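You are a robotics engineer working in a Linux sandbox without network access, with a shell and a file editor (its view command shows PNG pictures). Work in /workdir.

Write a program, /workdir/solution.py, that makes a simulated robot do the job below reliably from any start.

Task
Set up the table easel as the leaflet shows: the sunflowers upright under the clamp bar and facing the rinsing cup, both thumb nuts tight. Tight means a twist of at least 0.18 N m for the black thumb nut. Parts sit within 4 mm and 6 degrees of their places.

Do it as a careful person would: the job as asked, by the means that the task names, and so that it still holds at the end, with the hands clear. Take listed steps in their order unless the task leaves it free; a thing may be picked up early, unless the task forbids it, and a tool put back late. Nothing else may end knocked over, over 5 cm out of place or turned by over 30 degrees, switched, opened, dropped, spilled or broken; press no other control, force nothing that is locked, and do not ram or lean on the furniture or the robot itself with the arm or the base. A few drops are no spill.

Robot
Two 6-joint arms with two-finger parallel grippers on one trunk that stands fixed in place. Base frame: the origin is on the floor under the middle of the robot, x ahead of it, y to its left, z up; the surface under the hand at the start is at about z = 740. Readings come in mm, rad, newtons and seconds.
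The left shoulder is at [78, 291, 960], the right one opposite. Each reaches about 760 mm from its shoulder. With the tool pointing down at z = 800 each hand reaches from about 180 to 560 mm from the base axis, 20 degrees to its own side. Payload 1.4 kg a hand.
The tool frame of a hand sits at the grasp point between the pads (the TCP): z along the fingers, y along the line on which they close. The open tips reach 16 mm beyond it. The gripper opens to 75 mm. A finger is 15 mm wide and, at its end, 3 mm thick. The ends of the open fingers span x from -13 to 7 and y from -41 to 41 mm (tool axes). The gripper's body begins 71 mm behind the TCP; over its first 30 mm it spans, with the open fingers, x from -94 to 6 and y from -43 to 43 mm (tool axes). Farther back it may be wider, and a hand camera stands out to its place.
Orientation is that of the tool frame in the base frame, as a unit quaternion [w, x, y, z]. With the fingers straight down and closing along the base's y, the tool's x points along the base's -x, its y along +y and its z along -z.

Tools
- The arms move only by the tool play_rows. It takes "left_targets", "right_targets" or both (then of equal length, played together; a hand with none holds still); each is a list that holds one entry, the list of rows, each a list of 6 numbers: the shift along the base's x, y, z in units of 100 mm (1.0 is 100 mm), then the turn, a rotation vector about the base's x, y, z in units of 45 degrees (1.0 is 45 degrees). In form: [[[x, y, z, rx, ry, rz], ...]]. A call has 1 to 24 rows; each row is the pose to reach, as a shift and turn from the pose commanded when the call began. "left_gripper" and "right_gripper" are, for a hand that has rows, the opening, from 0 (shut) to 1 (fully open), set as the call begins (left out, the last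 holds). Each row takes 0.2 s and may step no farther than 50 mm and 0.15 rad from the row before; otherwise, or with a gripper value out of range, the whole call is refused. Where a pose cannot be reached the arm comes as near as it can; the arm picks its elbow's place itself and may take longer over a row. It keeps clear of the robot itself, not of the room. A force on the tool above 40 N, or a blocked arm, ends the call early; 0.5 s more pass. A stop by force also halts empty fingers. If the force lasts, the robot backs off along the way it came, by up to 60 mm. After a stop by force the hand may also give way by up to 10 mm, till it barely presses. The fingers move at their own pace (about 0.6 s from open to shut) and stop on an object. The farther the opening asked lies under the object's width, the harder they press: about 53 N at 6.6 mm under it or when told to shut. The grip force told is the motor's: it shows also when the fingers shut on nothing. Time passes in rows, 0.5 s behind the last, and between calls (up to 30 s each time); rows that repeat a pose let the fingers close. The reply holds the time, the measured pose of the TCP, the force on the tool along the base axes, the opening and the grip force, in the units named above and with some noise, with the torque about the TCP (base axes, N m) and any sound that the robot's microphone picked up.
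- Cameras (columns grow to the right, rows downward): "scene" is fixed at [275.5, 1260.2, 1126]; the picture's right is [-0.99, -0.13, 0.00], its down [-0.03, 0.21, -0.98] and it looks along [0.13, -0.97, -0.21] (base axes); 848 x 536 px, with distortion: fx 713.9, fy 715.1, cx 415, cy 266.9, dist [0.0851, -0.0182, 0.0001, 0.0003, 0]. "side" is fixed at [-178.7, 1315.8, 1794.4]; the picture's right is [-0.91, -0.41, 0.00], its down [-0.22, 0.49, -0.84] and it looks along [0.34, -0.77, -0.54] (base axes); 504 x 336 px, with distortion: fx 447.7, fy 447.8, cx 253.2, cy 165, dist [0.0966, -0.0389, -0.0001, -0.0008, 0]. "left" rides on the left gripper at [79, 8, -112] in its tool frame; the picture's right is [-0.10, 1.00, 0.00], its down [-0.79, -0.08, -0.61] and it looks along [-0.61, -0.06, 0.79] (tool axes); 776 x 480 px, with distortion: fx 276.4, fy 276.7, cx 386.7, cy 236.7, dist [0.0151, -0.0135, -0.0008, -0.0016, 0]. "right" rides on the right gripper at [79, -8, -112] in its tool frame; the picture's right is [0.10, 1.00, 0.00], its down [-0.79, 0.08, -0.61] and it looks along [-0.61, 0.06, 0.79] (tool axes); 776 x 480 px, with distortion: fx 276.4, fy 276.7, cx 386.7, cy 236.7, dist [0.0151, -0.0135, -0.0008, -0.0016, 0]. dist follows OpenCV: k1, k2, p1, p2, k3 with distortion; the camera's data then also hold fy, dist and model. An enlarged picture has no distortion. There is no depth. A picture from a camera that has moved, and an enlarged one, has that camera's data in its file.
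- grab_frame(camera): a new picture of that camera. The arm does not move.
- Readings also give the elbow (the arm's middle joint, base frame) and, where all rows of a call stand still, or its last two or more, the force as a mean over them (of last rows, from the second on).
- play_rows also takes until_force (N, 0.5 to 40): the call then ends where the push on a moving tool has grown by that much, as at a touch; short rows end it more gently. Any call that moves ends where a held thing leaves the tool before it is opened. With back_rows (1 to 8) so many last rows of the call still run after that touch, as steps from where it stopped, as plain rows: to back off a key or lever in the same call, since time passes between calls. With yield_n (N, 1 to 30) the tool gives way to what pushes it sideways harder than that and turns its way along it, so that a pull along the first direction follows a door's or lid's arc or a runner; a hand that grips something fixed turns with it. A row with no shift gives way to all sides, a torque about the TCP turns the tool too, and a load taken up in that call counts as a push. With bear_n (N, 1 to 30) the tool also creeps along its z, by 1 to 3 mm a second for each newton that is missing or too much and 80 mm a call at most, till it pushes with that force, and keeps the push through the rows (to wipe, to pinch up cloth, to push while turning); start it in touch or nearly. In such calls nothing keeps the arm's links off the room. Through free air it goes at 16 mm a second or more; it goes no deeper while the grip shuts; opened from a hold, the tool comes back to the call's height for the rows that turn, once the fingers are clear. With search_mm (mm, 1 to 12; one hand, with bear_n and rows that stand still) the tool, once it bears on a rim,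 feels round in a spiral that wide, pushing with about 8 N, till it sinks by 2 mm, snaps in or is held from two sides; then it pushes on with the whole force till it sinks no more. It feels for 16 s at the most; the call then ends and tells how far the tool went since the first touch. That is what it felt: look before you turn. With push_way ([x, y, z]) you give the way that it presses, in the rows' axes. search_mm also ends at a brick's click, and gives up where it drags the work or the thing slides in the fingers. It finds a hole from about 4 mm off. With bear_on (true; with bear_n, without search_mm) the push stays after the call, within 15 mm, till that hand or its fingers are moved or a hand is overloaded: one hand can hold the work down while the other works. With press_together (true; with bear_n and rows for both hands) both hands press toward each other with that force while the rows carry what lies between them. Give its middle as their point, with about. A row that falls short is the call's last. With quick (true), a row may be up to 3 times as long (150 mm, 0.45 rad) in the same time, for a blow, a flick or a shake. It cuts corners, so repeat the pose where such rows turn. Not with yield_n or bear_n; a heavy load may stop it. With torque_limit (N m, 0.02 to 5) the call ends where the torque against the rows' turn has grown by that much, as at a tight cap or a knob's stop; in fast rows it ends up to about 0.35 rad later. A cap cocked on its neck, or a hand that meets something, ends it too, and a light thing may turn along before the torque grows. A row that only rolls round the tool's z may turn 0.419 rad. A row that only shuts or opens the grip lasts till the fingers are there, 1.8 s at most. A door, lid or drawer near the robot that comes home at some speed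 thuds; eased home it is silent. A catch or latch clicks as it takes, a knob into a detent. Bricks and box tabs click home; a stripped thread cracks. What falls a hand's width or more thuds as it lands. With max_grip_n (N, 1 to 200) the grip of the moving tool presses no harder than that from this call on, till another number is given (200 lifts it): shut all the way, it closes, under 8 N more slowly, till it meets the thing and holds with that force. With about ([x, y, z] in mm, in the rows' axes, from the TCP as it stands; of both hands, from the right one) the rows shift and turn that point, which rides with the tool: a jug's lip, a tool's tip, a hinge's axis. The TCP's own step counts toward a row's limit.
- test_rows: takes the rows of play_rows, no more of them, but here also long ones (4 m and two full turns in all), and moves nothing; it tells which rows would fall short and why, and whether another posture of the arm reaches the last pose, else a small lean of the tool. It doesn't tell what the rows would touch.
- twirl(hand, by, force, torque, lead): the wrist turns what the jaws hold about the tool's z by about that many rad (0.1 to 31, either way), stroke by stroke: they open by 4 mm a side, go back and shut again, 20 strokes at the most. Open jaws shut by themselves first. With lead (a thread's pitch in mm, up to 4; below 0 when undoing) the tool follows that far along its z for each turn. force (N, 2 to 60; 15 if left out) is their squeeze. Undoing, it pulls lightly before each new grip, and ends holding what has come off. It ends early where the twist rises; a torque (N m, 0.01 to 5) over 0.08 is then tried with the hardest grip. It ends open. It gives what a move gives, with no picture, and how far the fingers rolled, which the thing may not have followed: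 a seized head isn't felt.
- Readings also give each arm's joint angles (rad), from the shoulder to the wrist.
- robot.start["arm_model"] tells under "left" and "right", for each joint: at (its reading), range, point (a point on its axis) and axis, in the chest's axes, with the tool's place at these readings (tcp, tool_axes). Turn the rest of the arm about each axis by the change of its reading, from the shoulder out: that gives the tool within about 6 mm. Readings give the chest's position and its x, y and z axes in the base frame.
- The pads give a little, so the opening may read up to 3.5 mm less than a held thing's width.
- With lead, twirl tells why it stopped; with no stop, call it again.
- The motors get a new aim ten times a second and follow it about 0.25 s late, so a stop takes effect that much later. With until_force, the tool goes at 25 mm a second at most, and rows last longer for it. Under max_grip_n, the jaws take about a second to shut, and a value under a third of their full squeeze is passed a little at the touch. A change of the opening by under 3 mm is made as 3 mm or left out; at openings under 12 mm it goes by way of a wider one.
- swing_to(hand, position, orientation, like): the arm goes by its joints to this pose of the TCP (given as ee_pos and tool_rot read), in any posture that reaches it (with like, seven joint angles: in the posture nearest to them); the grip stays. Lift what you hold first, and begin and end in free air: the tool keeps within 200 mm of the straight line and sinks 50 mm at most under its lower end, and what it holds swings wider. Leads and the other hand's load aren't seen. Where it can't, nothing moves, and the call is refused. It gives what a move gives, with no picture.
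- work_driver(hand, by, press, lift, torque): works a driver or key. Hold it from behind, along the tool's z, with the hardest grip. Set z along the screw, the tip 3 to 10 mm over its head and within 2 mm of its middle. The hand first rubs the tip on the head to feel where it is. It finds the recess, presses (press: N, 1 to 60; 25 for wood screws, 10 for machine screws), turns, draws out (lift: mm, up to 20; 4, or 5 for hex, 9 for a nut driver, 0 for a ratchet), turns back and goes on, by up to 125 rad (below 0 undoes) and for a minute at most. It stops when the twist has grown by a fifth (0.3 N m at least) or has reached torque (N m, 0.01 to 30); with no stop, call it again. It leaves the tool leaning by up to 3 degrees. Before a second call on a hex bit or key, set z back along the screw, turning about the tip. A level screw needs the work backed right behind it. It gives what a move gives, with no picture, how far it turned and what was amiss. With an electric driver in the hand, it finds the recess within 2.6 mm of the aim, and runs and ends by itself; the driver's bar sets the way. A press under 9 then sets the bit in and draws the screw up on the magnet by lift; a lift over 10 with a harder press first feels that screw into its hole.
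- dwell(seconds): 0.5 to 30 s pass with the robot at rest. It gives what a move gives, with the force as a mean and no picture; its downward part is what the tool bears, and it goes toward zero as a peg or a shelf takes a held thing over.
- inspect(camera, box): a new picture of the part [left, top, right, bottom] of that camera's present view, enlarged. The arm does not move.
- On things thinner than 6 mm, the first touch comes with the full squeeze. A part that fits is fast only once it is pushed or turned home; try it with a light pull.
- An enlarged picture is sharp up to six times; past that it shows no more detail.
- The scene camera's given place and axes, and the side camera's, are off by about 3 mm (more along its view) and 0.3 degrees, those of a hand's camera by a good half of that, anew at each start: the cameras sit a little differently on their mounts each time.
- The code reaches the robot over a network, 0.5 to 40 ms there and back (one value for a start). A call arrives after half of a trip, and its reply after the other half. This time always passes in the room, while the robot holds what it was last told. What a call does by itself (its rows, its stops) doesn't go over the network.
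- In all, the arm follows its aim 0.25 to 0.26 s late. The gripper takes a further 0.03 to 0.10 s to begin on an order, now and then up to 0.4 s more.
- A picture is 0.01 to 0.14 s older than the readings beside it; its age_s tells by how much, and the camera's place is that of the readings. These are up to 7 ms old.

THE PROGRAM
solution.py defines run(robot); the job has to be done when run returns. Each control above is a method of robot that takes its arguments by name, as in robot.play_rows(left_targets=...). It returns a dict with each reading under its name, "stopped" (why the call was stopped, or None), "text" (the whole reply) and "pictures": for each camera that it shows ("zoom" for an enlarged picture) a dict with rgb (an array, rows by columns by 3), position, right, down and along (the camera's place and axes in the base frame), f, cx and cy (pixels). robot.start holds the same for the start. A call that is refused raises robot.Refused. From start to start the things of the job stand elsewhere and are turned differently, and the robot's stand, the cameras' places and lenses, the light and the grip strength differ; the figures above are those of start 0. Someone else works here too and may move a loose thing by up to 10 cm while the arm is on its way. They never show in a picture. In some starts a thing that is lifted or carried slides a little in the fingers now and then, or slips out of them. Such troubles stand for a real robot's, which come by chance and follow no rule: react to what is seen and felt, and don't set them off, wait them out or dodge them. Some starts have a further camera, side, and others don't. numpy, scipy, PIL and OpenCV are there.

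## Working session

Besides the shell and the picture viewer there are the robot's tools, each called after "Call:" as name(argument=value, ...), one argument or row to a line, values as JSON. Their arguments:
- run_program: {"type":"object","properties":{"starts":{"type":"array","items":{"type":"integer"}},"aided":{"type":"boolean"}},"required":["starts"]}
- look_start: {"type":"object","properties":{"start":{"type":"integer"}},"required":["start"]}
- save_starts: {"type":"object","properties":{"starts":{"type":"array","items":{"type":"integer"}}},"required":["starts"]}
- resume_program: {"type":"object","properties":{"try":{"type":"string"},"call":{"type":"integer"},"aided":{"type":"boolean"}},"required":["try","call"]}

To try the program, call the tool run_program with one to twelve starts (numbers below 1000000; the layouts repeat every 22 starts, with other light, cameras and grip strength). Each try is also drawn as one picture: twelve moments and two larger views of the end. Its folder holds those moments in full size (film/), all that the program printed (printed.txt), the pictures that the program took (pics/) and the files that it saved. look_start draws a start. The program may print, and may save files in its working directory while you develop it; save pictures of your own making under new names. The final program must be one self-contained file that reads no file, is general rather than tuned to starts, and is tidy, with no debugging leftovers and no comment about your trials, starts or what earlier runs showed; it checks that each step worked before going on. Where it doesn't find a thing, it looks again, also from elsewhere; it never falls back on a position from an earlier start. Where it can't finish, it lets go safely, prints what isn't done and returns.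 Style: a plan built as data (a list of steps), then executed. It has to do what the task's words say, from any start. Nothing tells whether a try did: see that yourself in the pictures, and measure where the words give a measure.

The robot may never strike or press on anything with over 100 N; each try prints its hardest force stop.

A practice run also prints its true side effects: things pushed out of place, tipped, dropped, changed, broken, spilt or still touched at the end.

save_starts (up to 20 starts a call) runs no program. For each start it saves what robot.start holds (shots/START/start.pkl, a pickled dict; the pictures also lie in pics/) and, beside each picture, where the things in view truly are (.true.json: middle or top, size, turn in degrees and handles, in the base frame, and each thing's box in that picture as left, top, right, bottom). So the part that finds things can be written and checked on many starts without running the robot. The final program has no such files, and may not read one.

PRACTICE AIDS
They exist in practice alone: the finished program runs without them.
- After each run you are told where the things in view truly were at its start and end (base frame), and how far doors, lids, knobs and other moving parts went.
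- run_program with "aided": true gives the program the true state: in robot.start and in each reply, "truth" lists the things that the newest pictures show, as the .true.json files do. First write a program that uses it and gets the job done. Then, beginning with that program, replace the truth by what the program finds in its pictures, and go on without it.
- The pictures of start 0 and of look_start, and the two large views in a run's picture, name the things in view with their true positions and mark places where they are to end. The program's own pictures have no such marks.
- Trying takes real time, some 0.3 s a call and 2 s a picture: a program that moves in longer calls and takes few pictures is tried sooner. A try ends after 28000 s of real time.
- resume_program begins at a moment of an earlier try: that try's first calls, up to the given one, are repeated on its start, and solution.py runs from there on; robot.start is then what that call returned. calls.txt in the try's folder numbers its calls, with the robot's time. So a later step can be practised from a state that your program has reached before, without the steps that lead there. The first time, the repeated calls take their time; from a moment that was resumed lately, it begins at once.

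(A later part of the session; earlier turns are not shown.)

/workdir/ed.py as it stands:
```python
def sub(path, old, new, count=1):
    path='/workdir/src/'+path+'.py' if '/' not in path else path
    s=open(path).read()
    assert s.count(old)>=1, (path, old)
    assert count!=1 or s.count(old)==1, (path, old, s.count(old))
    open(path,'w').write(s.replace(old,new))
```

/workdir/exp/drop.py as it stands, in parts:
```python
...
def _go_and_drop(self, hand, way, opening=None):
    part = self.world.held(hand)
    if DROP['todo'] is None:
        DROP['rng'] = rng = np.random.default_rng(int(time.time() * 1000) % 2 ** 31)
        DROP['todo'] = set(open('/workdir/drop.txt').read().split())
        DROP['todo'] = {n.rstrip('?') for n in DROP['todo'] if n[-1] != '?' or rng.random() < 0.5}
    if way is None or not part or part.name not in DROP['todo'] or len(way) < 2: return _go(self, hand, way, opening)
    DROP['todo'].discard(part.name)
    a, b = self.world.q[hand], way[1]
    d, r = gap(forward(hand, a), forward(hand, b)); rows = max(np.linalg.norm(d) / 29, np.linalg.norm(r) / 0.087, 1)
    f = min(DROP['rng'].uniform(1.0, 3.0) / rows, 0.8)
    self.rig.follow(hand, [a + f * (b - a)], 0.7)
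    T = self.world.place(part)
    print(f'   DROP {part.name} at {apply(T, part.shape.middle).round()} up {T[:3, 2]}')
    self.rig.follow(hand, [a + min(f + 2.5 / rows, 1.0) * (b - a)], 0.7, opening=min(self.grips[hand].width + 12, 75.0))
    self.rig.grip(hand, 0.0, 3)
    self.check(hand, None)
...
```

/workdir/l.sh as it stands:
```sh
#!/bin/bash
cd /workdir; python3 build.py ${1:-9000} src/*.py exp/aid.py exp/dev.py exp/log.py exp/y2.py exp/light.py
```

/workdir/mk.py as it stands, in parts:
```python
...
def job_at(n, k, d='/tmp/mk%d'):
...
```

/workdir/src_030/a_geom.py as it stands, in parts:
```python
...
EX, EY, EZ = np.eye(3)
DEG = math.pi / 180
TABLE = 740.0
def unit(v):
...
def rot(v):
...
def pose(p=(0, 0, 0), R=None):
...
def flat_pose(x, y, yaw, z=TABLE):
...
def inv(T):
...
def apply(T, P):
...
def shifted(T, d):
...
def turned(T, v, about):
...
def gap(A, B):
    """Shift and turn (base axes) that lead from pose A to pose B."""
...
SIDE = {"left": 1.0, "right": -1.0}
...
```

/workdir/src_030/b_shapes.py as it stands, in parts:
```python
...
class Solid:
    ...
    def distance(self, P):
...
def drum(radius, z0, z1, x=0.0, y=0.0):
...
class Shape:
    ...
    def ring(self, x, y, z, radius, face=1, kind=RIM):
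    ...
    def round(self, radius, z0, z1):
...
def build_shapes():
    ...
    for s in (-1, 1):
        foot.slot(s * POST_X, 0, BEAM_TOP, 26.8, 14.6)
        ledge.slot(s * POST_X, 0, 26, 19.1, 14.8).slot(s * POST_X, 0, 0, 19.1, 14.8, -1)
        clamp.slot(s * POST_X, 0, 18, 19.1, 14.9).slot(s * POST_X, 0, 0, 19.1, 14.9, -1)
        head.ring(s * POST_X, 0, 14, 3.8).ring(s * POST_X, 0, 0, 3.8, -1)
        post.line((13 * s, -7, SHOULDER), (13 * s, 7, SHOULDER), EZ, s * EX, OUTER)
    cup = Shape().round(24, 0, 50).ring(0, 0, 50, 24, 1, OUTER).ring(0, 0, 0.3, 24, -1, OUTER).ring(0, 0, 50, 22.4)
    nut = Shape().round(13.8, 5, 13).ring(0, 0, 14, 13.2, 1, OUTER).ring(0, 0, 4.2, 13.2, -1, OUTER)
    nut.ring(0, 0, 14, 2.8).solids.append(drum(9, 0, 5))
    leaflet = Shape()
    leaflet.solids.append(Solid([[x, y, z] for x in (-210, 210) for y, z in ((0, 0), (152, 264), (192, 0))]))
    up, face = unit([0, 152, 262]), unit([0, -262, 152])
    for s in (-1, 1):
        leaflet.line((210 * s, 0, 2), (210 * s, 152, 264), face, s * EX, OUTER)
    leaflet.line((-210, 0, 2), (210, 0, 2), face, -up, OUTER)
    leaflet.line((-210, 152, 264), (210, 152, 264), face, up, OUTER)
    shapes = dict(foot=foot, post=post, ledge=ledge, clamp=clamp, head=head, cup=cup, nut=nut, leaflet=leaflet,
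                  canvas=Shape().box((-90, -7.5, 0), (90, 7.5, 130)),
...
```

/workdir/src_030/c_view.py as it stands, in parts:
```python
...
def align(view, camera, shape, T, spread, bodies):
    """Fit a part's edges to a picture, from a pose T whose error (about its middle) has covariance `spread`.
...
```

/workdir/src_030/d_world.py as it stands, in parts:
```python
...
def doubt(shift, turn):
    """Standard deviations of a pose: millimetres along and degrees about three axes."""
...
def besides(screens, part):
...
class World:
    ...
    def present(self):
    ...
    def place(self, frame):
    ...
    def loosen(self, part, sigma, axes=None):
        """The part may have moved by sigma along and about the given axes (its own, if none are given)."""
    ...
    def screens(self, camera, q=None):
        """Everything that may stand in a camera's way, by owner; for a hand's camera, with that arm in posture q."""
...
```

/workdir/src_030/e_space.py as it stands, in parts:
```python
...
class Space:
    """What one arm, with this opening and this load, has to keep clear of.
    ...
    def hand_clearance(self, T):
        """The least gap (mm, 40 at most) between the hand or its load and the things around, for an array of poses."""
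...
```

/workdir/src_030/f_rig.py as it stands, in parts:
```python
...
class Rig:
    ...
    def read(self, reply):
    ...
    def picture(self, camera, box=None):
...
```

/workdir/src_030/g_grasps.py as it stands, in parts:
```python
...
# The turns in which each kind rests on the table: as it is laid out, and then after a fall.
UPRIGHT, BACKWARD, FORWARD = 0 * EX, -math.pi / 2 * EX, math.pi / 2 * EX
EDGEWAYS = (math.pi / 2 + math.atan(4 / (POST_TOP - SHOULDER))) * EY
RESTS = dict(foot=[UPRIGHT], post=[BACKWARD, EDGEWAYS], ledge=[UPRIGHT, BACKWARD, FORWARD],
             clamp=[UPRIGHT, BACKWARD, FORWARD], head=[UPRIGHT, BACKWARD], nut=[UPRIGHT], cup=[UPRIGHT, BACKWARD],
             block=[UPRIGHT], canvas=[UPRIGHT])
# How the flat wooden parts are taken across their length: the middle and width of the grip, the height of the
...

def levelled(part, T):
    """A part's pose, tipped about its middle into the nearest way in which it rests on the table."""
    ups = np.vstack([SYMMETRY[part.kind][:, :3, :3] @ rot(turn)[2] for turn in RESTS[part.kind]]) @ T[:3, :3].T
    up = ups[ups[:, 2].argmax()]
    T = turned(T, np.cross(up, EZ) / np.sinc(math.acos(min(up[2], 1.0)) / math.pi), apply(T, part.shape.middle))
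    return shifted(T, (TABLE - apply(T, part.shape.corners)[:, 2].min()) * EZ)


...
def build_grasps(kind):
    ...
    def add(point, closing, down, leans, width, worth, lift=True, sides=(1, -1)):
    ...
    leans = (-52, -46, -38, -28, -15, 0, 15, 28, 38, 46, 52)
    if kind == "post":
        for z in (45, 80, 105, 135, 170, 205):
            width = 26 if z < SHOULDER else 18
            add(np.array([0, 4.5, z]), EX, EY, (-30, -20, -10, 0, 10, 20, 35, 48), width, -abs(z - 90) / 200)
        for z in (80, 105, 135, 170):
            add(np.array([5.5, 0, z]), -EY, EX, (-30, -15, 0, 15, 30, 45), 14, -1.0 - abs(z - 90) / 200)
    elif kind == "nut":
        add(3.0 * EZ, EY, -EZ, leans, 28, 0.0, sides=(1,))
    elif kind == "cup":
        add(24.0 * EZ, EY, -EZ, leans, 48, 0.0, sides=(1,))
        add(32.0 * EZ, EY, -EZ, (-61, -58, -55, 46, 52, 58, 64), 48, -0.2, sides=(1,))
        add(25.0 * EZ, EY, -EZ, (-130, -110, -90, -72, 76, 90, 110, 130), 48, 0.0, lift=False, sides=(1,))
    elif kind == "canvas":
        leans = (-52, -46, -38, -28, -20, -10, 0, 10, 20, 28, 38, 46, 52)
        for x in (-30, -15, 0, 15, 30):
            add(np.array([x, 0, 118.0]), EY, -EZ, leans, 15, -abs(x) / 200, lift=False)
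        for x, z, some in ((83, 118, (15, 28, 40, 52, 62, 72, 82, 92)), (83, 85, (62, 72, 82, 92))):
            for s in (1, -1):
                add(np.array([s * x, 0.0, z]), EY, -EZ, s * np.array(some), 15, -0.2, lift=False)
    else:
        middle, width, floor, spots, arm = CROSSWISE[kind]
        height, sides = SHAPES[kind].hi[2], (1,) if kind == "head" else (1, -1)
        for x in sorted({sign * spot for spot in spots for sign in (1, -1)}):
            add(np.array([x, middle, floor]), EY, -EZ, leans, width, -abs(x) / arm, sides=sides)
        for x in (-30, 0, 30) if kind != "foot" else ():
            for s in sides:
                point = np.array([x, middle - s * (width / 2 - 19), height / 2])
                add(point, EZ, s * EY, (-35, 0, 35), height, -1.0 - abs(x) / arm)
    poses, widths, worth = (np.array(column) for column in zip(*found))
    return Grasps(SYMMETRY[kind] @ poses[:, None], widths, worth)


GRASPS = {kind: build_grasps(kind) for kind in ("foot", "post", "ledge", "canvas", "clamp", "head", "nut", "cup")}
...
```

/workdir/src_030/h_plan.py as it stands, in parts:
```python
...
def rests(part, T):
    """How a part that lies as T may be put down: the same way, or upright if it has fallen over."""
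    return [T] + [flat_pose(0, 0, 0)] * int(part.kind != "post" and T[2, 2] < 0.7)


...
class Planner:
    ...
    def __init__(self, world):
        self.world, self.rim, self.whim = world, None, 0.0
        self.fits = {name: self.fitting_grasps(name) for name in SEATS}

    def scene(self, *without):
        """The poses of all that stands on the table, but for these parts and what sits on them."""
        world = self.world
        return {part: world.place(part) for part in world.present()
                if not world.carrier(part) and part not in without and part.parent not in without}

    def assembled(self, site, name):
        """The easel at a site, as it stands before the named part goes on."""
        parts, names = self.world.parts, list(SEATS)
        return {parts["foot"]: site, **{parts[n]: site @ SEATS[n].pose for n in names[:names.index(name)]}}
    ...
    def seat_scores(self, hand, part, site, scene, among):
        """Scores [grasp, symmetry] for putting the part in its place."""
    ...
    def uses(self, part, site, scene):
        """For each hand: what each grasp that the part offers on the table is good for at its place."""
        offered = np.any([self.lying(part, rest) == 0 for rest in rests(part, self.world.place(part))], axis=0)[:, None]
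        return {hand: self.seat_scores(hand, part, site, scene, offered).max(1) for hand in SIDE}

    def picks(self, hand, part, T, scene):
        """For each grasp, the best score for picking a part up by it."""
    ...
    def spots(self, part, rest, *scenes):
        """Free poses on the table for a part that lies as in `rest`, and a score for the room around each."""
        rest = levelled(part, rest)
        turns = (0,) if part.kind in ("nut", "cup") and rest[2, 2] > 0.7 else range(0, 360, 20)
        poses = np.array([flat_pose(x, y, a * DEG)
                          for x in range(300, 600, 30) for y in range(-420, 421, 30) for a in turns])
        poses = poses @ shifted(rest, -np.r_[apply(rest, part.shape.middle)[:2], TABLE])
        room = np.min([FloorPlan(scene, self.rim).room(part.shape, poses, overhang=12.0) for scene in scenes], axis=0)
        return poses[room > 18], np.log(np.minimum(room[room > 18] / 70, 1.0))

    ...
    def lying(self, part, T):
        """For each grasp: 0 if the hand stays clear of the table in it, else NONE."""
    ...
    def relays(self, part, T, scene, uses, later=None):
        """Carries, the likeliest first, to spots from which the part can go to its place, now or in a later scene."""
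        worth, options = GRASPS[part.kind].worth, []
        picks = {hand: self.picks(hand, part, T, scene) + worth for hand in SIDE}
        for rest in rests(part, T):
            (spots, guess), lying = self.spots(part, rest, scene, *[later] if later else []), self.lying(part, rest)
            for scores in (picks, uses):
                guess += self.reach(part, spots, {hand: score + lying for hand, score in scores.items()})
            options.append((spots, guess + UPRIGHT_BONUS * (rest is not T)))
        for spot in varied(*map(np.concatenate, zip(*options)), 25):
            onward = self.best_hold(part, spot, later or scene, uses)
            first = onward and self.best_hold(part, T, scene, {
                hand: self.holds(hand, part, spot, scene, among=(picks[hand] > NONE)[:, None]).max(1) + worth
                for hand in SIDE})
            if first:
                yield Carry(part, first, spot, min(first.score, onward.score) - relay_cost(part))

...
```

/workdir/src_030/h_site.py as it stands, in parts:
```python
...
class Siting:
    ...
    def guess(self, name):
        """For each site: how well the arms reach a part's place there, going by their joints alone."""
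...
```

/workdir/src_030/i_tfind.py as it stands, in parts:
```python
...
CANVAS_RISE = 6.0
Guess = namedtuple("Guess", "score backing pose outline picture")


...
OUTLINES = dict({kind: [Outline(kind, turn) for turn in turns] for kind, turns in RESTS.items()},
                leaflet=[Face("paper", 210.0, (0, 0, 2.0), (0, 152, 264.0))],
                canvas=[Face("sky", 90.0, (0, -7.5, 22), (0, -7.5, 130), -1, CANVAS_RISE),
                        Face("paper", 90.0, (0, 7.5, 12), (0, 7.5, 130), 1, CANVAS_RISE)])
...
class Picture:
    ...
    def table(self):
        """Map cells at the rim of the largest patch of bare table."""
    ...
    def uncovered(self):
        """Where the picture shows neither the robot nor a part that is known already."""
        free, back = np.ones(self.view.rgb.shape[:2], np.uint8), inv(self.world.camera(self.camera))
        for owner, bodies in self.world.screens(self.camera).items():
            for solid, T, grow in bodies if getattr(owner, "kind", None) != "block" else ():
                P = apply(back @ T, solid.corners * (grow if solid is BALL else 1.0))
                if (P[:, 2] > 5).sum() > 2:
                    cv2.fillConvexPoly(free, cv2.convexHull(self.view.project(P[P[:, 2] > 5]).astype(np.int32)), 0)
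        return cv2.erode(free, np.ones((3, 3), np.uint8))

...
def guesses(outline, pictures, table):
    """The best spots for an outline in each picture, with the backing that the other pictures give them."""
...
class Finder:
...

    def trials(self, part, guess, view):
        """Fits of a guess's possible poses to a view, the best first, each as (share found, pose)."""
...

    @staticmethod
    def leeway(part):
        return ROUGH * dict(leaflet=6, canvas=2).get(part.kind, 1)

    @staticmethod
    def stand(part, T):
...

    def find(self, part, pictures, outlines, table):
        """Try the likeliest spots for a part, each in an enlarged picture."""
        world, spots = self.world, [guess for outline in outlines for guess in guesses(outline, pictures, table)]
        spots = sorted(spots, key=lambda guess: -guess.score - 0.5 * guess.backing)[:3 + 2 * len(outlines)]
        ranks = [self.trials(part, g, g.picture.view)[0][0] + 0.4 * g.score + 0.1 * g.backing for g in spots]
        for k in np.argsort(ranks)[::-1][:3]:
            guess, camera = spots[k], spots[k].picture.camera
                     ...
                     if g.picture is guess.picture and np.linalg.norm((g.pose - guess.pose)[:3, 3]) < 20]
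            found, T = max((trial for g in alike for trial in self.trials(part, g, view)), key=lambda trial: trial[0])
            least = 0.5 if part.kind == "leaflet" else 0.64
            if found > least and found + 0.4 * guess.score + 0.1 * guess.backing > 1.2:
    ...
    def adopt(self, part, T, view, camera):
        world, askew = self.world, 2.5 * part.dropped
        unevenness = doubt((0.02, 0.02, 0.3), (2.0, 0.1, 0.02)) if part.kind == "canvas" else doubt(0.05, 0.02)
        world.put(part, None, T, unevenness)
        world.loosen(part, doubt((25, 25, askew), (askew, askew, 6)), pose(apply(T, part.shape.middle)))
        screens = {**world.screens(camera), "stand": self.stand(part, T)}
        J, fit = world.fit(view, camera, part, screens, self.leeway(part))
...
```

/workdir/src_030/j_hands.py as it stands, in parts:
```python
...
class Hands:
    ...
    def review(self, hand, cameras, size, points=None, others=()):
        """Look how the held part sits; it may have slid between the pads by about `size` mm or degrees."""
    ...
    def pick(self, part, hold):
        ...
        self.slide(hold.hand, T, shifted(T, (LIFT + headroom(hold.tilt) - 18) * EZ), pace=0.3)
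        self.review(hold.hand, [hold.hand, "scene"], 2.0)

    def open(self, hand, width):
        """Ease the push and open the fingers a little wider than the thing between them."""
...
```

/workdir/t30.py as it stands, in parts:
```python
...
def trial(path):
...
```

View /workdir/v.png

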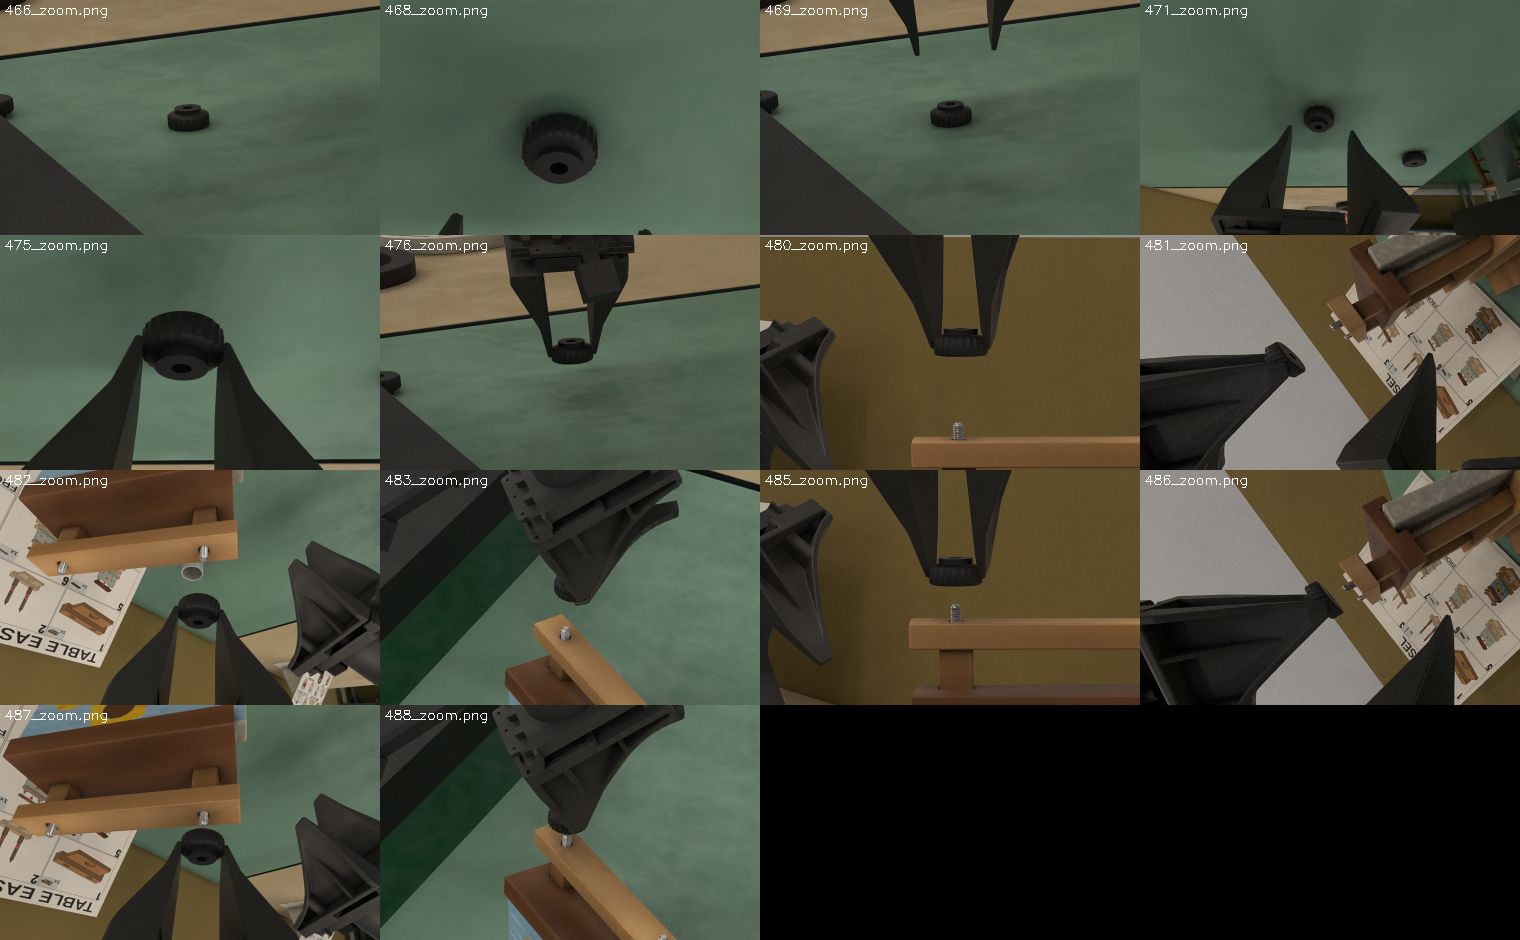

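```bash
cd /workdir; cat > e2.py <<'E'
from ed import sub
# shapes: the collar's end shows when the nut is seen from that side
sub('b_shapes', '''    nut.ring(0, 0, 14, 2.8).solids.append(drum(9, 0, 5))
''', '''    nut.ring(0, 0, 14, 2.8).ring(0, 0, 0, 2.8, -1).ring(0, 0, 0, 9, -1).solids.append(drum(9, 0, 5))
''')
sub('g_grasps', '''UPRIGHT, BACKWARD, FORWARD = 0 * EX, -math.pi / 2 * EX, math.pi / 2 * EX
''', '''UPRIGHT, BACKWARD, FORWARD, INVERTED = 0 * EX, -math.pi / 2 * EX, math.pi / 2 * EX, math.pi * EX
''')
sub('g_grasps', '''head=[UPRIGHT, BACKWARD], nut=[UPRIGHT], cup=[UPRIGHT, BACKWARD],
             block=[UPRIGHT], canvas=[UPRIGHT])''', '''head=[UPRIGHT, BACKWARD], nut=[UPRIGHT, BACKWARD, INVERTED],
             cup=[UPRIGHT, BACKWARD, INVERTED], block=[UPRIGHT], canvas=[UPRIGHT])''')
sub('g_grasps', '''def levelled(part, T):''', '''def grounded(part, T):
    """A part's pose, raised or lowered until its lowest corner is on the table."""
    return shifted(T, (TABLE - apply(T, part.shape.corners)[:, 2].min()) * EZ)


def levelled(part, T):''')
sub('g_grasps', '''    T = turned(T, np.cross(up, EZ) / np.sinc(math.acos(min(up[2], 1.0)) / math.pi), apply(T, part.shape.middle))
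    return shifted(T, (TABLE - apply(T, part.shape.corners)[:, 2].min()) * EZ)
''', '''    turn = np.cross(up, EZ) / np.sinc(math.acos(min(up[2], 1.0)) / math.pi)
    return grounded(part, turned(T, turn, apply(T, part.shape.middle)))
''')
sub('g_grasps', '''        add(3.0 * EZ, EY, -EZ, leans, 28, 0.0, sides=(1,))
''', '''        add(3.0 * EZ, EY, -EZ, leans, 28, 0.0, sides=(1,))
        add(11.0 * EZ, EY, EZ, (-52, -48, -44, 38, 42, 46), 28, 0.0, sides=(1,))
''')
sub('g_grasps', '''        for x in (-30, 0, 30) if kind != "foot" else ():
''', '''        for x in (-30, 0, 30) if kind != "foot" else ():
            add(np.array([x, middle, height / 2]), EY, -EZ, leans[2:-2:2], width, -2.0 - abs(x) / arm, sides=sides)
''')
sub('h_plan', '''    """How a part that lies as T may be put down: the same way, or upright if it has fallen over."""
    return [T] + [flat_pose(0, 0, 0)] * int(part.kind != "post" and T[2, 2] < 0.7)
''', '''    """How a part that lies as T may be put down: the same way, or nearer to upright if it has fallen over."""
    others = [grounded(part, pose(R=rot(turn))) for turn in RESTS[part.kind]]
    return [levelled(part, T)] + [rest for rest in others if rest[2, 2] > T[2, 2] + 0.5]
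''')
sub('h_plan', '''        offered = np.any([self.lying(part, rest) == 0 for rest in rests(part, self.world.place(part))], axis=0)[:, None]
''', '''        T = self.world.place(part)
        offered = np.any([self.lying(part, rest) == 0 for rest in [T, *rests(part, T)]], axis=0)[:, None]
''')
sub('h_plan', '''and rest[2, 2] > 0.7 else range''', '''and abs(rest[2, 2]) > 0.7 else range''')
sub('h_plan', '''UPRIGHT_BONUS * (rest is not T)))''', '''UPRIGHT_BONUS * rest[2, 2]))''')
sub('j_hands', '''        self.review(hold.hand, [hold.hand, "scene"], 2.0)
''', '''        if part.kind == "canvas":
            self.world.loosen(self.world.parts["block"], doubt((6, 6, 0), (0, 0, 3)))
        self.review(hold.hand, [hold.hand, "scene"], 2.0)
''')
sub('i_tfind', '''Guess = namedtuple("Guess", "score backing pose outline picture")
''', '''LEANINGS = [(sign * roll * DEG, sign * pitch * DEG) for roll, pitch in ((12, 0), (24, 0), (0, 6), (0, 12))
            for sign in (1, -1)]
Guess = namedtuple("Guess", "score backing pose outline picture")
Trial = namedtuple("Trial", "surplus found pose")
''')
sub('i_tfind', '''        """Where the picture shows neither the robot nor a part that is known already."""
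        free, back = np.ones(self.view.rgb.shape[:2], np.uint8), inv(self.world.camera(self.camera))
        for owner, bodies in self.world.screens(self.camera).items():
            for solid, T, grow in bodies if getattr(owner, "kind", None) != "block" else ():
''', '''        """Where the picture shows neither the robot nor a known part, but for the block while the canvas is sought."""
        free, back = np.ones(self.view.rgb.shape[:2], np.uint8), inv(self.world.camera(self.camera))
        parts = self.world.parts
        for owner, bodies in self.world.screens(self.camera).items():
            for solid, T, grow in bodies if parts["canvas"].sure or owner is not parts["block"] else ():
''')
s=open('src/i_tfind.py').read()
a=s.index('    def trials(self'); b=s.index('    @staticmethod\n    def leeway')
s=s[:a]+'''    def gap(self, part, points):
        """How near these points of a part come to the other things; negative within one."""
        world = self.world
        return min((solid.distance(apply(inv(world.place(other)), points)).min() for other in world.present()
                    if other.sure and other is not part for solid in other.shape.solids), default=np.inf)

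    def may_lean(self, part, T):
        return part.dropped and part.kind != "canvas" and self.gap(part, apply(T, part.shape.skin)) < 10.0

    def poses(self, part, guess):
        """The ways in which a part may lie at a guess: flat, or, if it has fallen, leaning on what is next to it."""
        for flip in guess.outline.flips:
            T = guess.pose @ flat_pose(0, 0, flip, 0) @ guess.outline.rest
            yield T
            along = unit(T[:3, (part.shape.hi - part.shape.lo).argmax()] * (1, 1, 0) + 1e-9)
            for roll, pitch in LEANINGS if self.may_lean(part, T) else ():
                yield grounded(part, turned(T, roll * along + pitch * np.cross(EZ, along), apply(T, part.shape.middle)))

    def trials(self, part, guess, view):
        """Fits of a guess's possible poses to a view: how many more edges were found than missed, and what share."""
        world, camera = self.world, guess.picture.camera
        bodies = besides(world.screens(camera), part)
        for T in self.poses(part, guess):
            fit = align(view, world.camera(camera), part.shape, T, self.leeway(part), bodies + self.stand(part, T))
            found, count = (fit.found, fit.expected) if fit else (0.0, 0.0)
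            yield Trial(count * (2 * found - 1), found * count / (count + 1.0), T)

'''+s[b:]
open('src/i_tfind.py','w').write(s)
sub('i_tfind', '''        world, spots = self.world, [guess for outline in outlines for guess in guesses(outline, pictures, table)]
        spots = sorted(spots, key=lambda guess: -guess.score - 0.5 * guess.backing)[:3 + 2 * len(outlines)]
        ranks = [self.trials(part, g, g.picture.view)[0][0] + 0.4 * g.score + 0.1 * g.backing for g in spots]
''', '''        world = self.world
        spots = [guess for outline in outlines for guess in guesses(outline, pictures, table)
                 if self.gap(part, apply(guess.pose @ outline.rest, part.shape.middle[None])) > -2.0]
        spots = sorted(spots, key=lambda guess: -guess.score - 0.5 * guess.backing)[:3 + 2 * len(outlines)]
        ranks = [max(trial.found for trial in self.trials(part, g, g.picture.view)) + 0.4 * g.score + 0.1 * g.backing
                 for g in spots]
''')
sub('i_tfind', '''            found, T = max((trial for g in alike for trial in self.trials(part, g, view)), key=lambda trial: trial[0])
''', '''            _, found, T = max((t for g in alike for t in self.trials(part, g, view)), key=lambda trial: trial.surplus)
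''')
sub('i_tfind', '''        world, askew = self.world, 2.5 * part.dropped
''', '''        world, askew, corners = self.world, 5.0 * self.may_lean(part, T), apply(T, part.shape.corners)
''')
sub('i_tfind', '''        world.loosen(part, doubt((25, 25, askew), (askew, askew, 6)), pose(apply(T, part.shape.middle)))
''', '''        lowest = corners[corners[:, 2] < corners[:, 2].min() + 1.0].mean(0)
        world.loosen(part, doubt((25, 25, askew / 4), (askew, askew, 6)), pose(lowest))
''')
E
python3 e2.py; cat ev.py; cat exp/y2.py; cat t42.py
```

```text
import sys,glob,json,os
for d in sys.argv[1:]:
    L=[l.split() for l in open(d+'/calls.txt')]; k=0; n=0; out=[]
    for i,l in enumerate(L):
        if l[3] in('grab_frame','inspect'): n+=1
        if l[3]=='grab_frame' and L[i-1][3]!='grab_frame': out.append(f"call {l[0]} t {l[1]} pic {n}")
    print(d,'; '.join(out))
import sys, traceback, os
RESUME = {}
HIDE_SIDE = False
UNTIL = open('/workdir/until.txt').read().strip() if os.path.exists('/workdir/until.txt') else None
def snapshot(job, name, k):
    parts = job.rig, job.eyes, job.finder
    robot, views, reply = job.rig.robot, job.eyes.views, job.rig.reply
    job.rig.robot, job.eyes.views = None, []
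    job.rig.reply = {a: b for a, b in reply.items() if a not in ('pictures', 'truth')}
    w = job.world
    d = dict(k=k, n=robot.n, world={a: b for a, b in w.__dict__.items() if a not in ('parts', 'lens')},
             lens={c: {a: b for a, b in v.__dict__.items() if a not in ('rgb', 'smooth')} for c, v in w.lens.items()},
             parts={c: {**{a: b for a, b in p.__dict__.items() if a not in ('shape', 'parent')}, 'parent': ('P', p.parent.name) if isinstance(p.parent, Part) else p.parent} for c, p in w.parts.items()},
             drives={h: dict(v.__dict__) for h, v in job.rig.drives.items()}, rim=job.planner.rim, patches=job.finder.patches,
             grips={h: tuple(v) for h, v in job.hands.grips.items()}, reply=job.rig.reply)
    pickle.dump(d, open(name + '.pkl', 'wb')); print(f'## saved {name} at call {robot.n}')
    job.rig.robot, job.eyes.views, job.rig.reply = robot, views, reply
def restore(robot, path):
    path, _, lost = path.partition('+')
    d = pickle.load(open(path, 'rb'))
    class First: start = pickle.load(open('/workdir/shots/0/start.pkl', 'rb'))
    job = Job(First); w = job.world; job.rig.robot = Spy(robot, d['n']); job.rig.reply = d['reply']
    w.__dict__.update(d['world']); w.lens = {}
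    for c, v in d['lens'].items(): w.lens[c] = View.__new__(View); w.lens[c].__dict__.update(v)
    job.eyes.fixed = [c for c in ('scene', 'side') if c in w.lens]
    for c, v in d['parts'].items():
        w.parts[c].__dict__.update(v)
        if isinstance(v['parent'], tuple): w.parts[c].parent = w.parts[v['parent'][1]]
    for h, v in d['drives'].items(): job.rig.drives[h].__dict__.update(v)
    job.planner.rim, job.finder.patches, job.hands.grips = d['rim'], d['patches'], {h: Hold(*v) for h, v in d['grips'].items()}
    if type(robot).__name__ == 'Mock': robot.adopt(job.rig)
    if lost:
        job.rig.read(robot.start); p = w.parts[lost]; p.last = np.array([520., -200, 1000])
        p.rest, p.local, p.parent, p.sure, p.dropped = p.local, None, None, False, True
        for h in SIDE: job.rig.drives[h].reset(w.q[h])
    return job, d['k']
_bring = Hands.bring
def _bring_and_save(self, hand):
    _bring(self, hand); snapshot(JOB[0], 'over_' + self.world.held(hand).name, JOB[1])
Hands.bring = _bring_and_save
JOB = [None, 0]
def run(robot):
    out = sys.stdout; sys.stdout = open('log.txt', 'w', buffering=1); last = 'done'
    path = open('/workdir/resume.txt').read().strip() if 'arm_model' not in robot.start or robot.start['time'] > 0.5 else None
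    try:
        if not path and HIDE_SIDE and int(robot.start['pictures']['scene']['rgb'][::50, ::50].sum()) % 2 and type(robot).__name__ != 'Mock':
            robot.start['pictures'].pop('side', None)
        job, first = restore(robot, path) if path else (Job(Spy(robot)), 0)
        last += '' if 'side' in job.world.lens else ' (no side)'
        RIG[0], HANDS[0], JOB[0] = job.rig, job.hands, job
        for k, step in list(enumerate(PLAN))[first:]:
            if UNTIL and step.part == UNTIL: break
            JOB[1] = k; print('=====', stamp(), step.text)
            if not job.carry_out(step): last = 'GAVE UP: ' + step.text; break
            snapshot(job, f'step{k:02d}', k + 1)
    except BaseException:
        traceback.print_exc(file=sys.stdout); last = 'CRASH: ' + traceback.format_exc().strip().split('\n')[-1]
    sys.stdout = out
    setbacks = [l.strip()[-75:] for l in open('log.txt') if any(l.startswith(s.text + ':') for s in PLAN) or l.startswith(('make ', 'let go'))]
    print(last, '|', len(setbacks), 'setbacks', setbacks[:2])
from t21 import *
out=sys.stdout; name,k,o=sys.argv[1],int(sys.argv[2]),int(sys.argv[3])
for n in map(int,sys.argv[4:]):
    job=job_at(n,k); w=job.world; p=w.parts[name]; rng=np.random.default_rng(n)
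    m=apply(p.local,p.shape.middle); plan=FloorPlan(job.planner.scene(p),job.planner.rim)
    for _ in range(200):
        T=flat_pose(*(m[:2]+rng.normal(0,40,2)),rng.uniform(0,7))@OUTLINES[p.kind][o].rest
        if plan.room(p.shape,T[None],0)[0]>5: break
    p.local=T; p.dropped=True
    step=next(s for s in PLAN if s.part==name and s.action in (Job.fit,Job.screw))
    sys.stdout=open(f'/tmp/t42_{n}_{name}.log','w',buffering=1); t=time.time()
    S.ATTEMPTS=2; ok=job.carry_out(step); sys.stdout=out
    L=open(f'/tmp/t42_{n}_{name}.log').read().split('\n')
    print(n,name,apply(T,p.shape.middle).round(),T[:3,2].round(1),ok,round(time.time()-t),[l[l.index(']')+2:][:64] for l in L if '] grasp' in l or '] haul' in l or '] put_down' in l][:5],[l[-50:] for l in L if l.startswith(step.text) or 'BUG' in l][:1],flush=True)
```

```bash
cd /workdir; sed -i 's/part.shape.middle\[None\])) > -2.0\]/part.shape.middle[None])) > -4.0]/' src/i_tfind.py; ./l.sh 11000; export OMP_NUM_THREADS=1 OPENBLAS_NUM_THREADS=1; nproc; cat mock.py | head -80; ls -d /tmp/mk*
```

```text
1
import pickle, json, glob, time, os, sys
import solution as S, numpy as np
from scipy.spatial.transform import Rotation
WIDTH=[0]
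if hasattr(S,'Hands'):
    _shut=S.Hands.shut
    def shut(self,part,hold,*a): WIDTH[0]=hold.width-0.8; return _shut(self,part,hold,*a)
    S.Hands.shut=shut; S.World.see=lambda *a,**k:{}; S.FRICTION*=0.01; S.KEEP[0]=False
    def scan(self,*a):
        if not self.world.parts['foot'].known: S.aid_init(self.world,self.rig.robot.start['truth'],1.0); leaflet(self.world); jitter(self.world); P=self.rim(); lo,hi=P.min(0)-(25,60),P.max(0)+(25,60); self.patches=[np.rint((np.array([[lo],[(lo[0],hi[1])],[hi],[(hi[0],lo[1])]])-S.MAP_CORNER)/S.MAP_CELL).astype(np.int32)]*3
        for p in self.world.present(): p.sure=True
    S.Finder.scan=scan; S.Eyes.watch=lambda *a,**k:[]; _sink=S.Hands.sink; S.STIFFNESS*=1000
if hasattr(S,'Wrench'):
    _draw=S.Wrench.draw
    def draw(self,hand,*a):
        m=self.rig.robot._r; m.r[hand+'_ft_torque']=[0,0,0.6 if len(a[-1])>10 else 0.1]; r=_draw(self,hand,*a); m.r[hand+'_ft_torque']=[0,0,0]; return r
    S.Wrench.draw=draw
def leaflet(w):
    p=w.parts['leaflet']
    if p.known: return
    plan=S.FloorPlan({q:w.place(q) for q in w.present()},np.array([[0,-800,0],[1100,-800,0],[1100,800,0],[0,800,0.]]))
    rng=np.random.default_rng(int(abs(w.parts['cup'].local[0,3])))
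    for k in range(300):
        T=S.flat_pose(rng.uniform(650,780+k/3),rng.uniform(-220,55),rng.uniform(-101,-81)*S.DEG)
        if plan.room(p.shape,T[None],99)[0]>15: break
    w.put(p,None,T,S.doubt(1,1))
JIT=[None]
def jitter(w):
    if JIT[0] is None: return
    rng=np.random.default_rng(JIT[0]); shift=np.r_[rng.normal(0,5,2),0]
    for p in w.present(): p.local=S.shifted(p.local,shift)
    for name in rng.choice(list(S.SEATS)+['foot'],2,replace=False):
        if name=='canvas': continue
        p=w.parts[name]; P=np.vstack([S.apply(q.local,q.shape.corners) for q in w.present()])
        plan=S.FloorPlan({q:w.place(q) for q in w.present() if q is not p},P)
        for k in range(100):
            a=rng.uniform(0,7); m=S.apply(p.local,p.shape.middle); T=S.shifted(S.turned(p.local,S.EZ*rng.normal(0,0.15),m),rng.uniform(30,100)*np.array([np.cos(a),np.sin(a),0]))
            if plan.room(p.shape,T[None],15)[0]>10 and np.hypot(*(S.apply(T,p.shape.middle)[:2]))<820: print('MOVED',name,(T-p.local)[:2,3].round()); p.local=T; break
class Mock:
    Refused=type('Refused',(Exception,),{})
    def __init__(s,n):
        s.start=pickle.load(open(f'/workdir/shots/{n}/start.pkl','rb'))
        th={}
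        for f in glob.glob(f'/workdir/shots/{n}/pics/*.true.json'):
            for t in json.load(open(f))['things']: th[(t['name'],tuple(t['centre']))]=t
        s.start['truth']=list(th.values()); s.n=0; s.rows=0; s.r=dict(s.start,**{'left_mean force':[0,0,0],'right_mean force':[0,0,0]},left_ft_torque=[0,0,0],right_ft_torque=[0,0,0],time=0,stopped=None,pictures={},text='')
        s.T={h:S.forward(h,S.joints_of(h,s.start[h+'_joint angles'])) for h in S.SIDE}
    def play_rows(s,**k):
        s.n+=1
        for h in S.SIDE:
            if h+'_targets' in k:
                rows=np.array(k[h+'_targets'][0]); s.rows+=len(rows); assert len(rows)<=24
                r=rows[-1]; T=s.T[h]; s.T[h]=T=S.pose(T[:3,3]+100*r[:3],S.rot(r[3:]*np.pi/4)@T[:3,:3]); q=S.inverse(h,T); sg=S.SIDE[h]
                s.r[h+'_joint angles']=[-sg*q[0],q[1],0,q[2],q[3],sg*q[4]+np.pi/2,sg*q[5]]; s.r[h+'_ee_pos']=list(T[:3,3])
                if h+'_gripper' in k: s.r[h+'_width']=75*k[h+'_gripper'] or WIDTH[0]; s.r[h+'_grasp_force']=50
        return dict(s.r)
    def adopt(s,rig):
        for h in S.SIDE:
            s.T[h]=rig.drives[h].aim; s.play_rows(**{h+'_targets':[[[0]*6]],h+'_gripper':rig.world.opening[h]/75})
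    def dwell(s,**k): return dict(s.r)
    def pic(s,c): p=dict(s.start['pictures'][c]); p['rgb']=p['rgb']*0; return p
    def grab_frame(s,camera): s.n+=1; return dict(pictures={camera:s.pic(camera)})
    def inspect(s,camera,box): s.n+=1; return dict(pictures={'zoom':s.pic(camera)})
if __name__=='__main__':
    os.chdir('/tmp')
    for n in map(int,sys.argv[1:]):
        JIT[0]=n if n>=22 else None; m=Mock(n%22); t=time.time(); S.run(m); print(n,m.n,m.rows,round(time.time()-t),flush=True); os.system(f'mkdir -p mk{n}; mv log.txt step*.pkl mk{n}/')
/tmp/mk0
/tmp/mk1
/tmp/mk10
/tmp/mk11
/tmp/mk12
/tmp/mk13
/tmp/mk14
/tmp/mk15
/tmp/mk16
/tmp/mk17
/tmp/mk18
/tmp/mk19
/tmp/mk2
/tmp/mk20
/tmp/mk21
/tmp/mk22
/tmp/mk23
/tmp/mk24
/tmp/mk25
/tmp/mk26
/tmp/mk27
/tmp/mk28
/tmp/mk29
/tmp/mk3
/tmp/mk30
/tmp/mk31
/tmp/mk32
/tmp/mk33
/tmp/mk34
/tmp/mk35
/tmp/mk36
/tmp/mk37
/tmp/mk38
/tmp/mk39
/tmp/mk4
/tmp/mk40
/tmp/mk41
/tmp/mk42
/tmp/mk43
/tmp/mk44
/tmp/mk45
/tmp/mk46
/tmp/mk47
/tmp/mk48
/tmp/mk49
/tmp/mk5
/tmp/mk50
/tmp/mk51
/tmp/mk52
/tmp/mk53
/tmp/mk54
/tmp/mk55
/tmp/mk56
/tmp/mk57
/tmp/mk58
/tmp/mk59
/tmp/mk6
/tmp/mk60
/tmp/mk61
/tmp/mk62
/tmp/mk63
/tmp/mk64
/tmp/mk65
/tmp/mk7
/tmp/mk8
/tmp/mk9
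```

```bash
cd /workdir; export OMP_NUM_THREADS=1 OPENBLAS_NUM_THREADS=1; timeout 560 python3 t42.py nut1 9 2 1 3 5 7 9 13
```

```text
1 nut1 [331. 309. 746.] [ 0. -0. -1.] False 36 [] ['umb nut: found no way to take the nut to its place']
3 nut1 [ 352. -109.  746.] [ 0.  0. -1.] False 19 [] ['umb nut: found no way to take the nut to its place']
5 nut1 [285. 340. 746.] [-0.  0. -1.] False 19 [] ['umb nut: found no way to take the nut to its place']
7 nut1 [415. 421. 746.] [-0. -0. -1.] False 42 [] ['umb nut: found no way to take the nut to its place']
9 nut1 [485. 266. 746.] [-0.  0. -1.] False 27 [] ['umb nut: found no way to take the nut to its place']
13 nut1 [435. 123. 746.] [-0. -0. -1.] False 28 [] ['umb nut: found no way to take the nut to its place']
```

```bash
cd /workdir; export OMP_NUM_THREADS=1 OPENBLAS_NUM_THREADS=1; python3 - <<'E'
from ed import sub
sub('b_shapes','''.ring(0, 0, 0, 9, -1).solids.append(drum(9, 0, 5))''','''.ring(0, 0, 0, 9, -1)
    nut.solids += [drum(9, 0, 5), drum(13.2, 13, 14)]''')
E
./l.sh 11000; cat > t52.py <<'E'
from t21 import *
job=job_at(9,9); w=job.world; p=w.parts['nut1']; pl=job.planner; G=GRASPS['nut']
lean=np.array([math.degrees(math.atan2(T[0,2],-T[2,2])) for T in G.poses[:,0]])
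print(lean.round())
for o in OUTLINES['nut']:
    T=flat_pose(450,250,0)@o.rest
    space, tools = Space(w, "left", 50.0, scene={}, alone=True, trunk=False), T @ G.poses
    print(T[:3,2].round(1), space.hand_clearance(tools.reshape(-1,4,4)).reshape(len(tools),-1).max(1).round(1))
    for h in SIDE: print(h, pl.picks(h,p,T,{}).round(1))
for h in SIDE: print('seat',h,pl.seat_scores(h,p,w.place(job.foot),pl.scene(p),True).max(1).round(1))
E
python3 t52.py; cat src/e_space.py | sed -n 1,75p
```

```text
[  52.   46.   38.   28.   15.    0.  -15.  -28.  -38.  -46.  -52. -128. -132. -136.  142.  138.  134.]
[0. 0. 1.] [  -4.1    3.     3.     3.     3.     3.     3.     3.     3.    -7.7  -19.8 -210.6 -219.7 -227.7 -188.5 -187.5 -185.7]
left [-inf -0.4 -0.4 -0.4 -0.4 -0.4 -0.4 -0.4 -0.4 -inf -inf -inf -inf -inf -inf -inf -inf]
right [-inf -1.5 -inf -inf -inf -inf -inf -inf -inf -inf -inf -inf -inf -inf -inf -inf -inf]
[0. 1. 0.] [  2.6  -4.1 -20.2 -39.4 -41.2 -41.2 -36.2 -29.6  -4.5   2.5   2.6   2.6  -0.1  -8.2  -4.5   2.5   2.5]
left [-0.5 -inf -inf -inf -inf -inf -inf -inf -inf -0.7 -0.5 -0.5 -inf -inf -inf -inf -inf]
right [-inf -inf -inf -inf -inf -inf -inf -inf -inf -inf -inf -inf -inf -inf -inf -inf -inf]
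[ 0. -0. -1.] [-210.6 -223.8 -237.6 -248.2 -250.5 -237.  -228.3 -207.9 -188.5 -185.7 -181.1   -4.1    3.     3.     3.     0.4   -7.7]
left [-inf -inf -inf -inf -inf -inf -inf -inf -inf -inf -inf -inf -0.4 -0.4 -0.4 -inf -inf]
right [-inf -inf -inf -inf -inf -inf -inf -inf -inf -inf -inf -inf  -1. -inf -inf -inf -inf]
seat left [-0.6 -0.6 -0.5 -1.9 -inf -inf -inf -inf -inf -inf -inf -inf -inf -inf -inf -inf -inf]
seat right [-0.6 -0.6 -0.5 -0.4 -inf -inf -inf -inf -inf -inf -inf -inf -inf -inf -inf -inf -inf]
# ---------------------------------------------------------------- room to move

CRUISE, DICE = 20.0, np.random.default_rng(0)
JOINT_COST = np.array([1.6, 1.4, 1.2, 0.9, 0.9, 0.7])


class Space:
    """What one arm, with this opening and this load, has to keep clear of.

    `load` is a list of (shape, pose in the tool's frame); `scene` maps parts to their poses.
    """

    def __init__(self, world, hand, opening, load=(), scene=None, alone=False, trunk=True):
        self.world, self.hand, self.load = world, hand, list(load)
        if scene is None:
            scene = {part: world.place(part) for part in world.present() if world.carrier(part) != hand}
        skin = hand_skin(opening)
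        self.own = len(skin)
        self.points = np.vstack([skin] + [apply(local, shape.skin) for shape, local in load])
        self.spare = np.zeros(len(self.points))
        self.spare[:self.own] = np.clip(-0.07 * skin[:, 2], 0.0, 7.0)
        self.centre = (self.points.min(0) + self.points.max(0)) / 2
        self.radius = np.linalg.norm(self.points - self.centre, axis=1).max() + 40.0
        self.bodies = [(solid, inv(T), 8.0 if part.kind == "leaflet" else 0.0)
                       for part, T in scene.items() for solid in part.shape.solids]
        self.bodies += [(solid, np.eye(4), 5.0) for solid in TRUNK + SURROUNDINGS if trunk]
        self.other = None if alone else world.balls(OTHER[hand])

    def hand_clearance(self, T):
        """The least gap (mm, 40 at most) between the hand or its load and the things around, for an array of poses."""
        P, centre = apply(T, self.points), apply(T, self.centre[None])[:, 0]
        gaps = np.minimum((P[..., 2] - self.spare).min(1) - TABLE, 40.0)
        for solid, back, extra in self.bodies:
            near = solid.distance(apply(back, centre)) < self.radius
            if near.any():
                distances = solid.distance(apply(back, P[near])) - self.spare - extra
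                gaps[near] = np.minimum(gaps[near], distances.min(1))
        return gaps

    def clearance(self, q):
        """The same for the whole arm, for an array of postures."""
        T = self.world.tool(self.hand, q)
        P = apply(T, self.points)
        balls, radii = self.world.balls(self.hand, q, palm=False)
        gaps = np.minimum(self.hand_clearance(T), (balls[..., 2] - radii).min(1) - 8.0 - TABLE)
        for solid, back, extra in self.bodies:
            gaps = np.minimum(gaps, (solid.distance(apply(back, balls[:, 3:])) - radii[3:]).min(1) - 6.0 - extra)
        gaps = np.minimum(gaps, self.gap_to_balls(P[:, :self.own:3], balls[:, :5], radii[:5]) + 5.0)
        if self.load:
            gaps = np.minimum(gaps, self.gap_to_balls(P[:, self.own::2], balls[:, :12], radii[:12]))
        if self.other is not None:
            gaps = np.minimum(gaps, self.gap_to_other(q))
        return gaps

    def gap_to_other(self, q):
        centres, sizes = self.other
        balls, radii = self.world.balls(self.hand, q, palm=False)
        links = (np.linalg.norm(balls[:, :, None] - centres, axis=-1) - radii[:, None] - sizes).min((1, 2))
        P = apply(self.world.tool(self.hand, q), self.points[::2])
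        return np.minimum(links, self.gap_to_balls(P, centres[None], sizes)) - 8.0

    @staticmethod
    def gap_to_balls(P, centres, radii):
        squares = (P * P).sum(-1)[..., None] - 2 * P @ centres.swapaxes(1, 2) + (centres * centres).sum(-1)[:, None]
        return (np.sqrt(np.maximum(squares.min(1), 0.0)) - radii).min(1)

    def route(self, start, goal, tries=500):
        """Postures that lead from start to goal by free straight stretches in joint space, or None."""
        ends = np.array([start, goal])
        tight = np.minimum(self.clearance(ends), CRUISE) - 2.0
        narrow = min(slack(ends).min() - 0.01, 0.03)

        def free(a, b):
            """The postures on the way from a to b, as far as it is free, and whether that is all the way."""
            q = np.linspace(a, b, int(span(b - a) / 0.06) + 3)
```

```bash
cd /workdir; export OMP_NUM_THREADS=1 OPENBLAS_NUM_THREADS=1; python3 - <<'E'
from ed import sub
sub('g_grasps','''        add(11.0 * EZ, EY, EZ, (-52, -48, -44, 38, 42, 46), 28, 0.0, sides=(1,))
''','''        for x, lean in ((2.0, -48.5), (-2.0, 40.5)):
            add(np.array([x, 0.0, 10.5]), EY, EZ, (lean,), 28, 0.0, sides=(1,))
''')
E
./l.sh 11000; python3 t52.py; timeout 500 python3 t42.py nut1 9 2 1 3 5 7 9 13
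```

```text
[  52.   46.   38.   28.   15.    0.  -15.  -28.  -38.  -46.  -52. -132.  140.]
[0. 0. 1.] [  -4.1    3.     3.     3.     3.     3.     3.     3.     3.    -7.7  -19.8 -219.1 -188.5]
left [-inf -0.4 -0.4 -0.4 -0.4 -0.4 -0.4 -0.4 -0.4 -inf -inf -inf -inf]
right [-inf -1.5 -inf -inf -inf -inf -inf -inf -inf -inf -inf -inf -inf]
[0. 1. 0.] [  2.6  -4.1 -20.2 -39.4 -41.2 -41.2 -36.2 -29.6  -4.5   2.5   2.6   2.9   4.3]
left [-0.5 -inf -inf -inf -inf -inf -inf -inf -inf -0.7 -0.5 -0.7 -inf]
right [-inf -inf -inf -inf -inf -inf -inf -inf -inf -inf -inf -inf -inf]
[ 0. -0. -1.] [-210.6 -223.8 -237.6 -248.2 -250.5 -237.  -228.3 -207.9 -188.5 -185.7 -181.1    3.5    3.5]
left [-inf -inf -inf -inf -inf -inf -inf -inf -inf -inf -inf -0.3 -0.3]
right [-inf -inf -inf -inf -inf -inf -inf -inf -inf -inf -inf -0.7 -inf]
seat left [-0.6 -0.6 -0.5 -1.9 -inf -inf -inf -inf -inf -inf -inf -inf -inf]
seat right [-0.6 -0.6 -0.5 -0.4 -inf -inf -inf -inf -inf -inf -inf -inf -inf]
1 nut1 [331. 309. 747.] [ 0. -0. -1.] True 4 ['grasp nut1 <left pad [-2.  1. -1.] z [ 0.6 -0.2  0.8] tilt 0 s -', 'put_down left ([ 300. -323.  754.] 180)', 'grasp nut1 <right pad [ 0.  0. 14.] z [ 0.   0.8 -0.6] tilt 0 s '] []
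3 nut1 [ 352. -109.  747.] [ 0.  0. -1.] True 3 ['grasp nut1 <right pad [ 1.  1. -1.] z [-0.5 -0.5  0.8] tilt 0 s ', 'put_down right ([ 324. -424.  754.] -60)', 'grasp nut1 <right pad [ 0.  0. 14.] z [ 0.   0.8 -0.6] tilt 0 s '] []
5 nut1 [285. 340. 747.] [-0.  0. -1.] True 3 ['grasp nut1 <left pad [ 1. -2. -1.] z [-0.3  0.6  0.8] tilt 0 s -', 'put_down left ([ 300. -323.  754.] 180)', 'grasp nut1 <right pad [ 0.  0. 14.] z [ 0.   0.8 -0.6] tilt 0 s '] []
7 nut1 [415. 421. 747.] [-0. -0. -1.] True 6 ['grasp nut1 <left pad [-2.  0. -1.] z [0.6 0.  0.8] tilt 0 s -0.6', 'put_down left ([ 298. -263.  754.] -160)', 'grasp nut1 <right pad [ 0.  0. 14.] z [ 0.   0.8 -0.6] tilt 0 s '] []
9 nut1 [485. 266. 747.] [-0.  0. -1.] True 6 ['grasp nut1 <left pad [-1.  1. -1.] z [ 0.5 -0.5  0.8] tilt 0 s -', 'put_down left ([ 386. -265.  754.] -140)', 'grasp nut1 <right pad [ 0.  0. 14.] z [ 0.   0.8 -0.6] tilt 0 s '] []
13 nut1 [435. 123. 747.] [-0. -0. -1.] True 3 ['grasp nut1 <left pad [-1.  2. -1.] z [ 0.2 -0.6  0.8] tilt 0 s -', 'put_down left ([302.  97. 754.] 160)', 'grasp nut1 <left pad [ 0.  0. 14.] z [ 0.   0.8 -0.6] tilt 0 s -'] []
```

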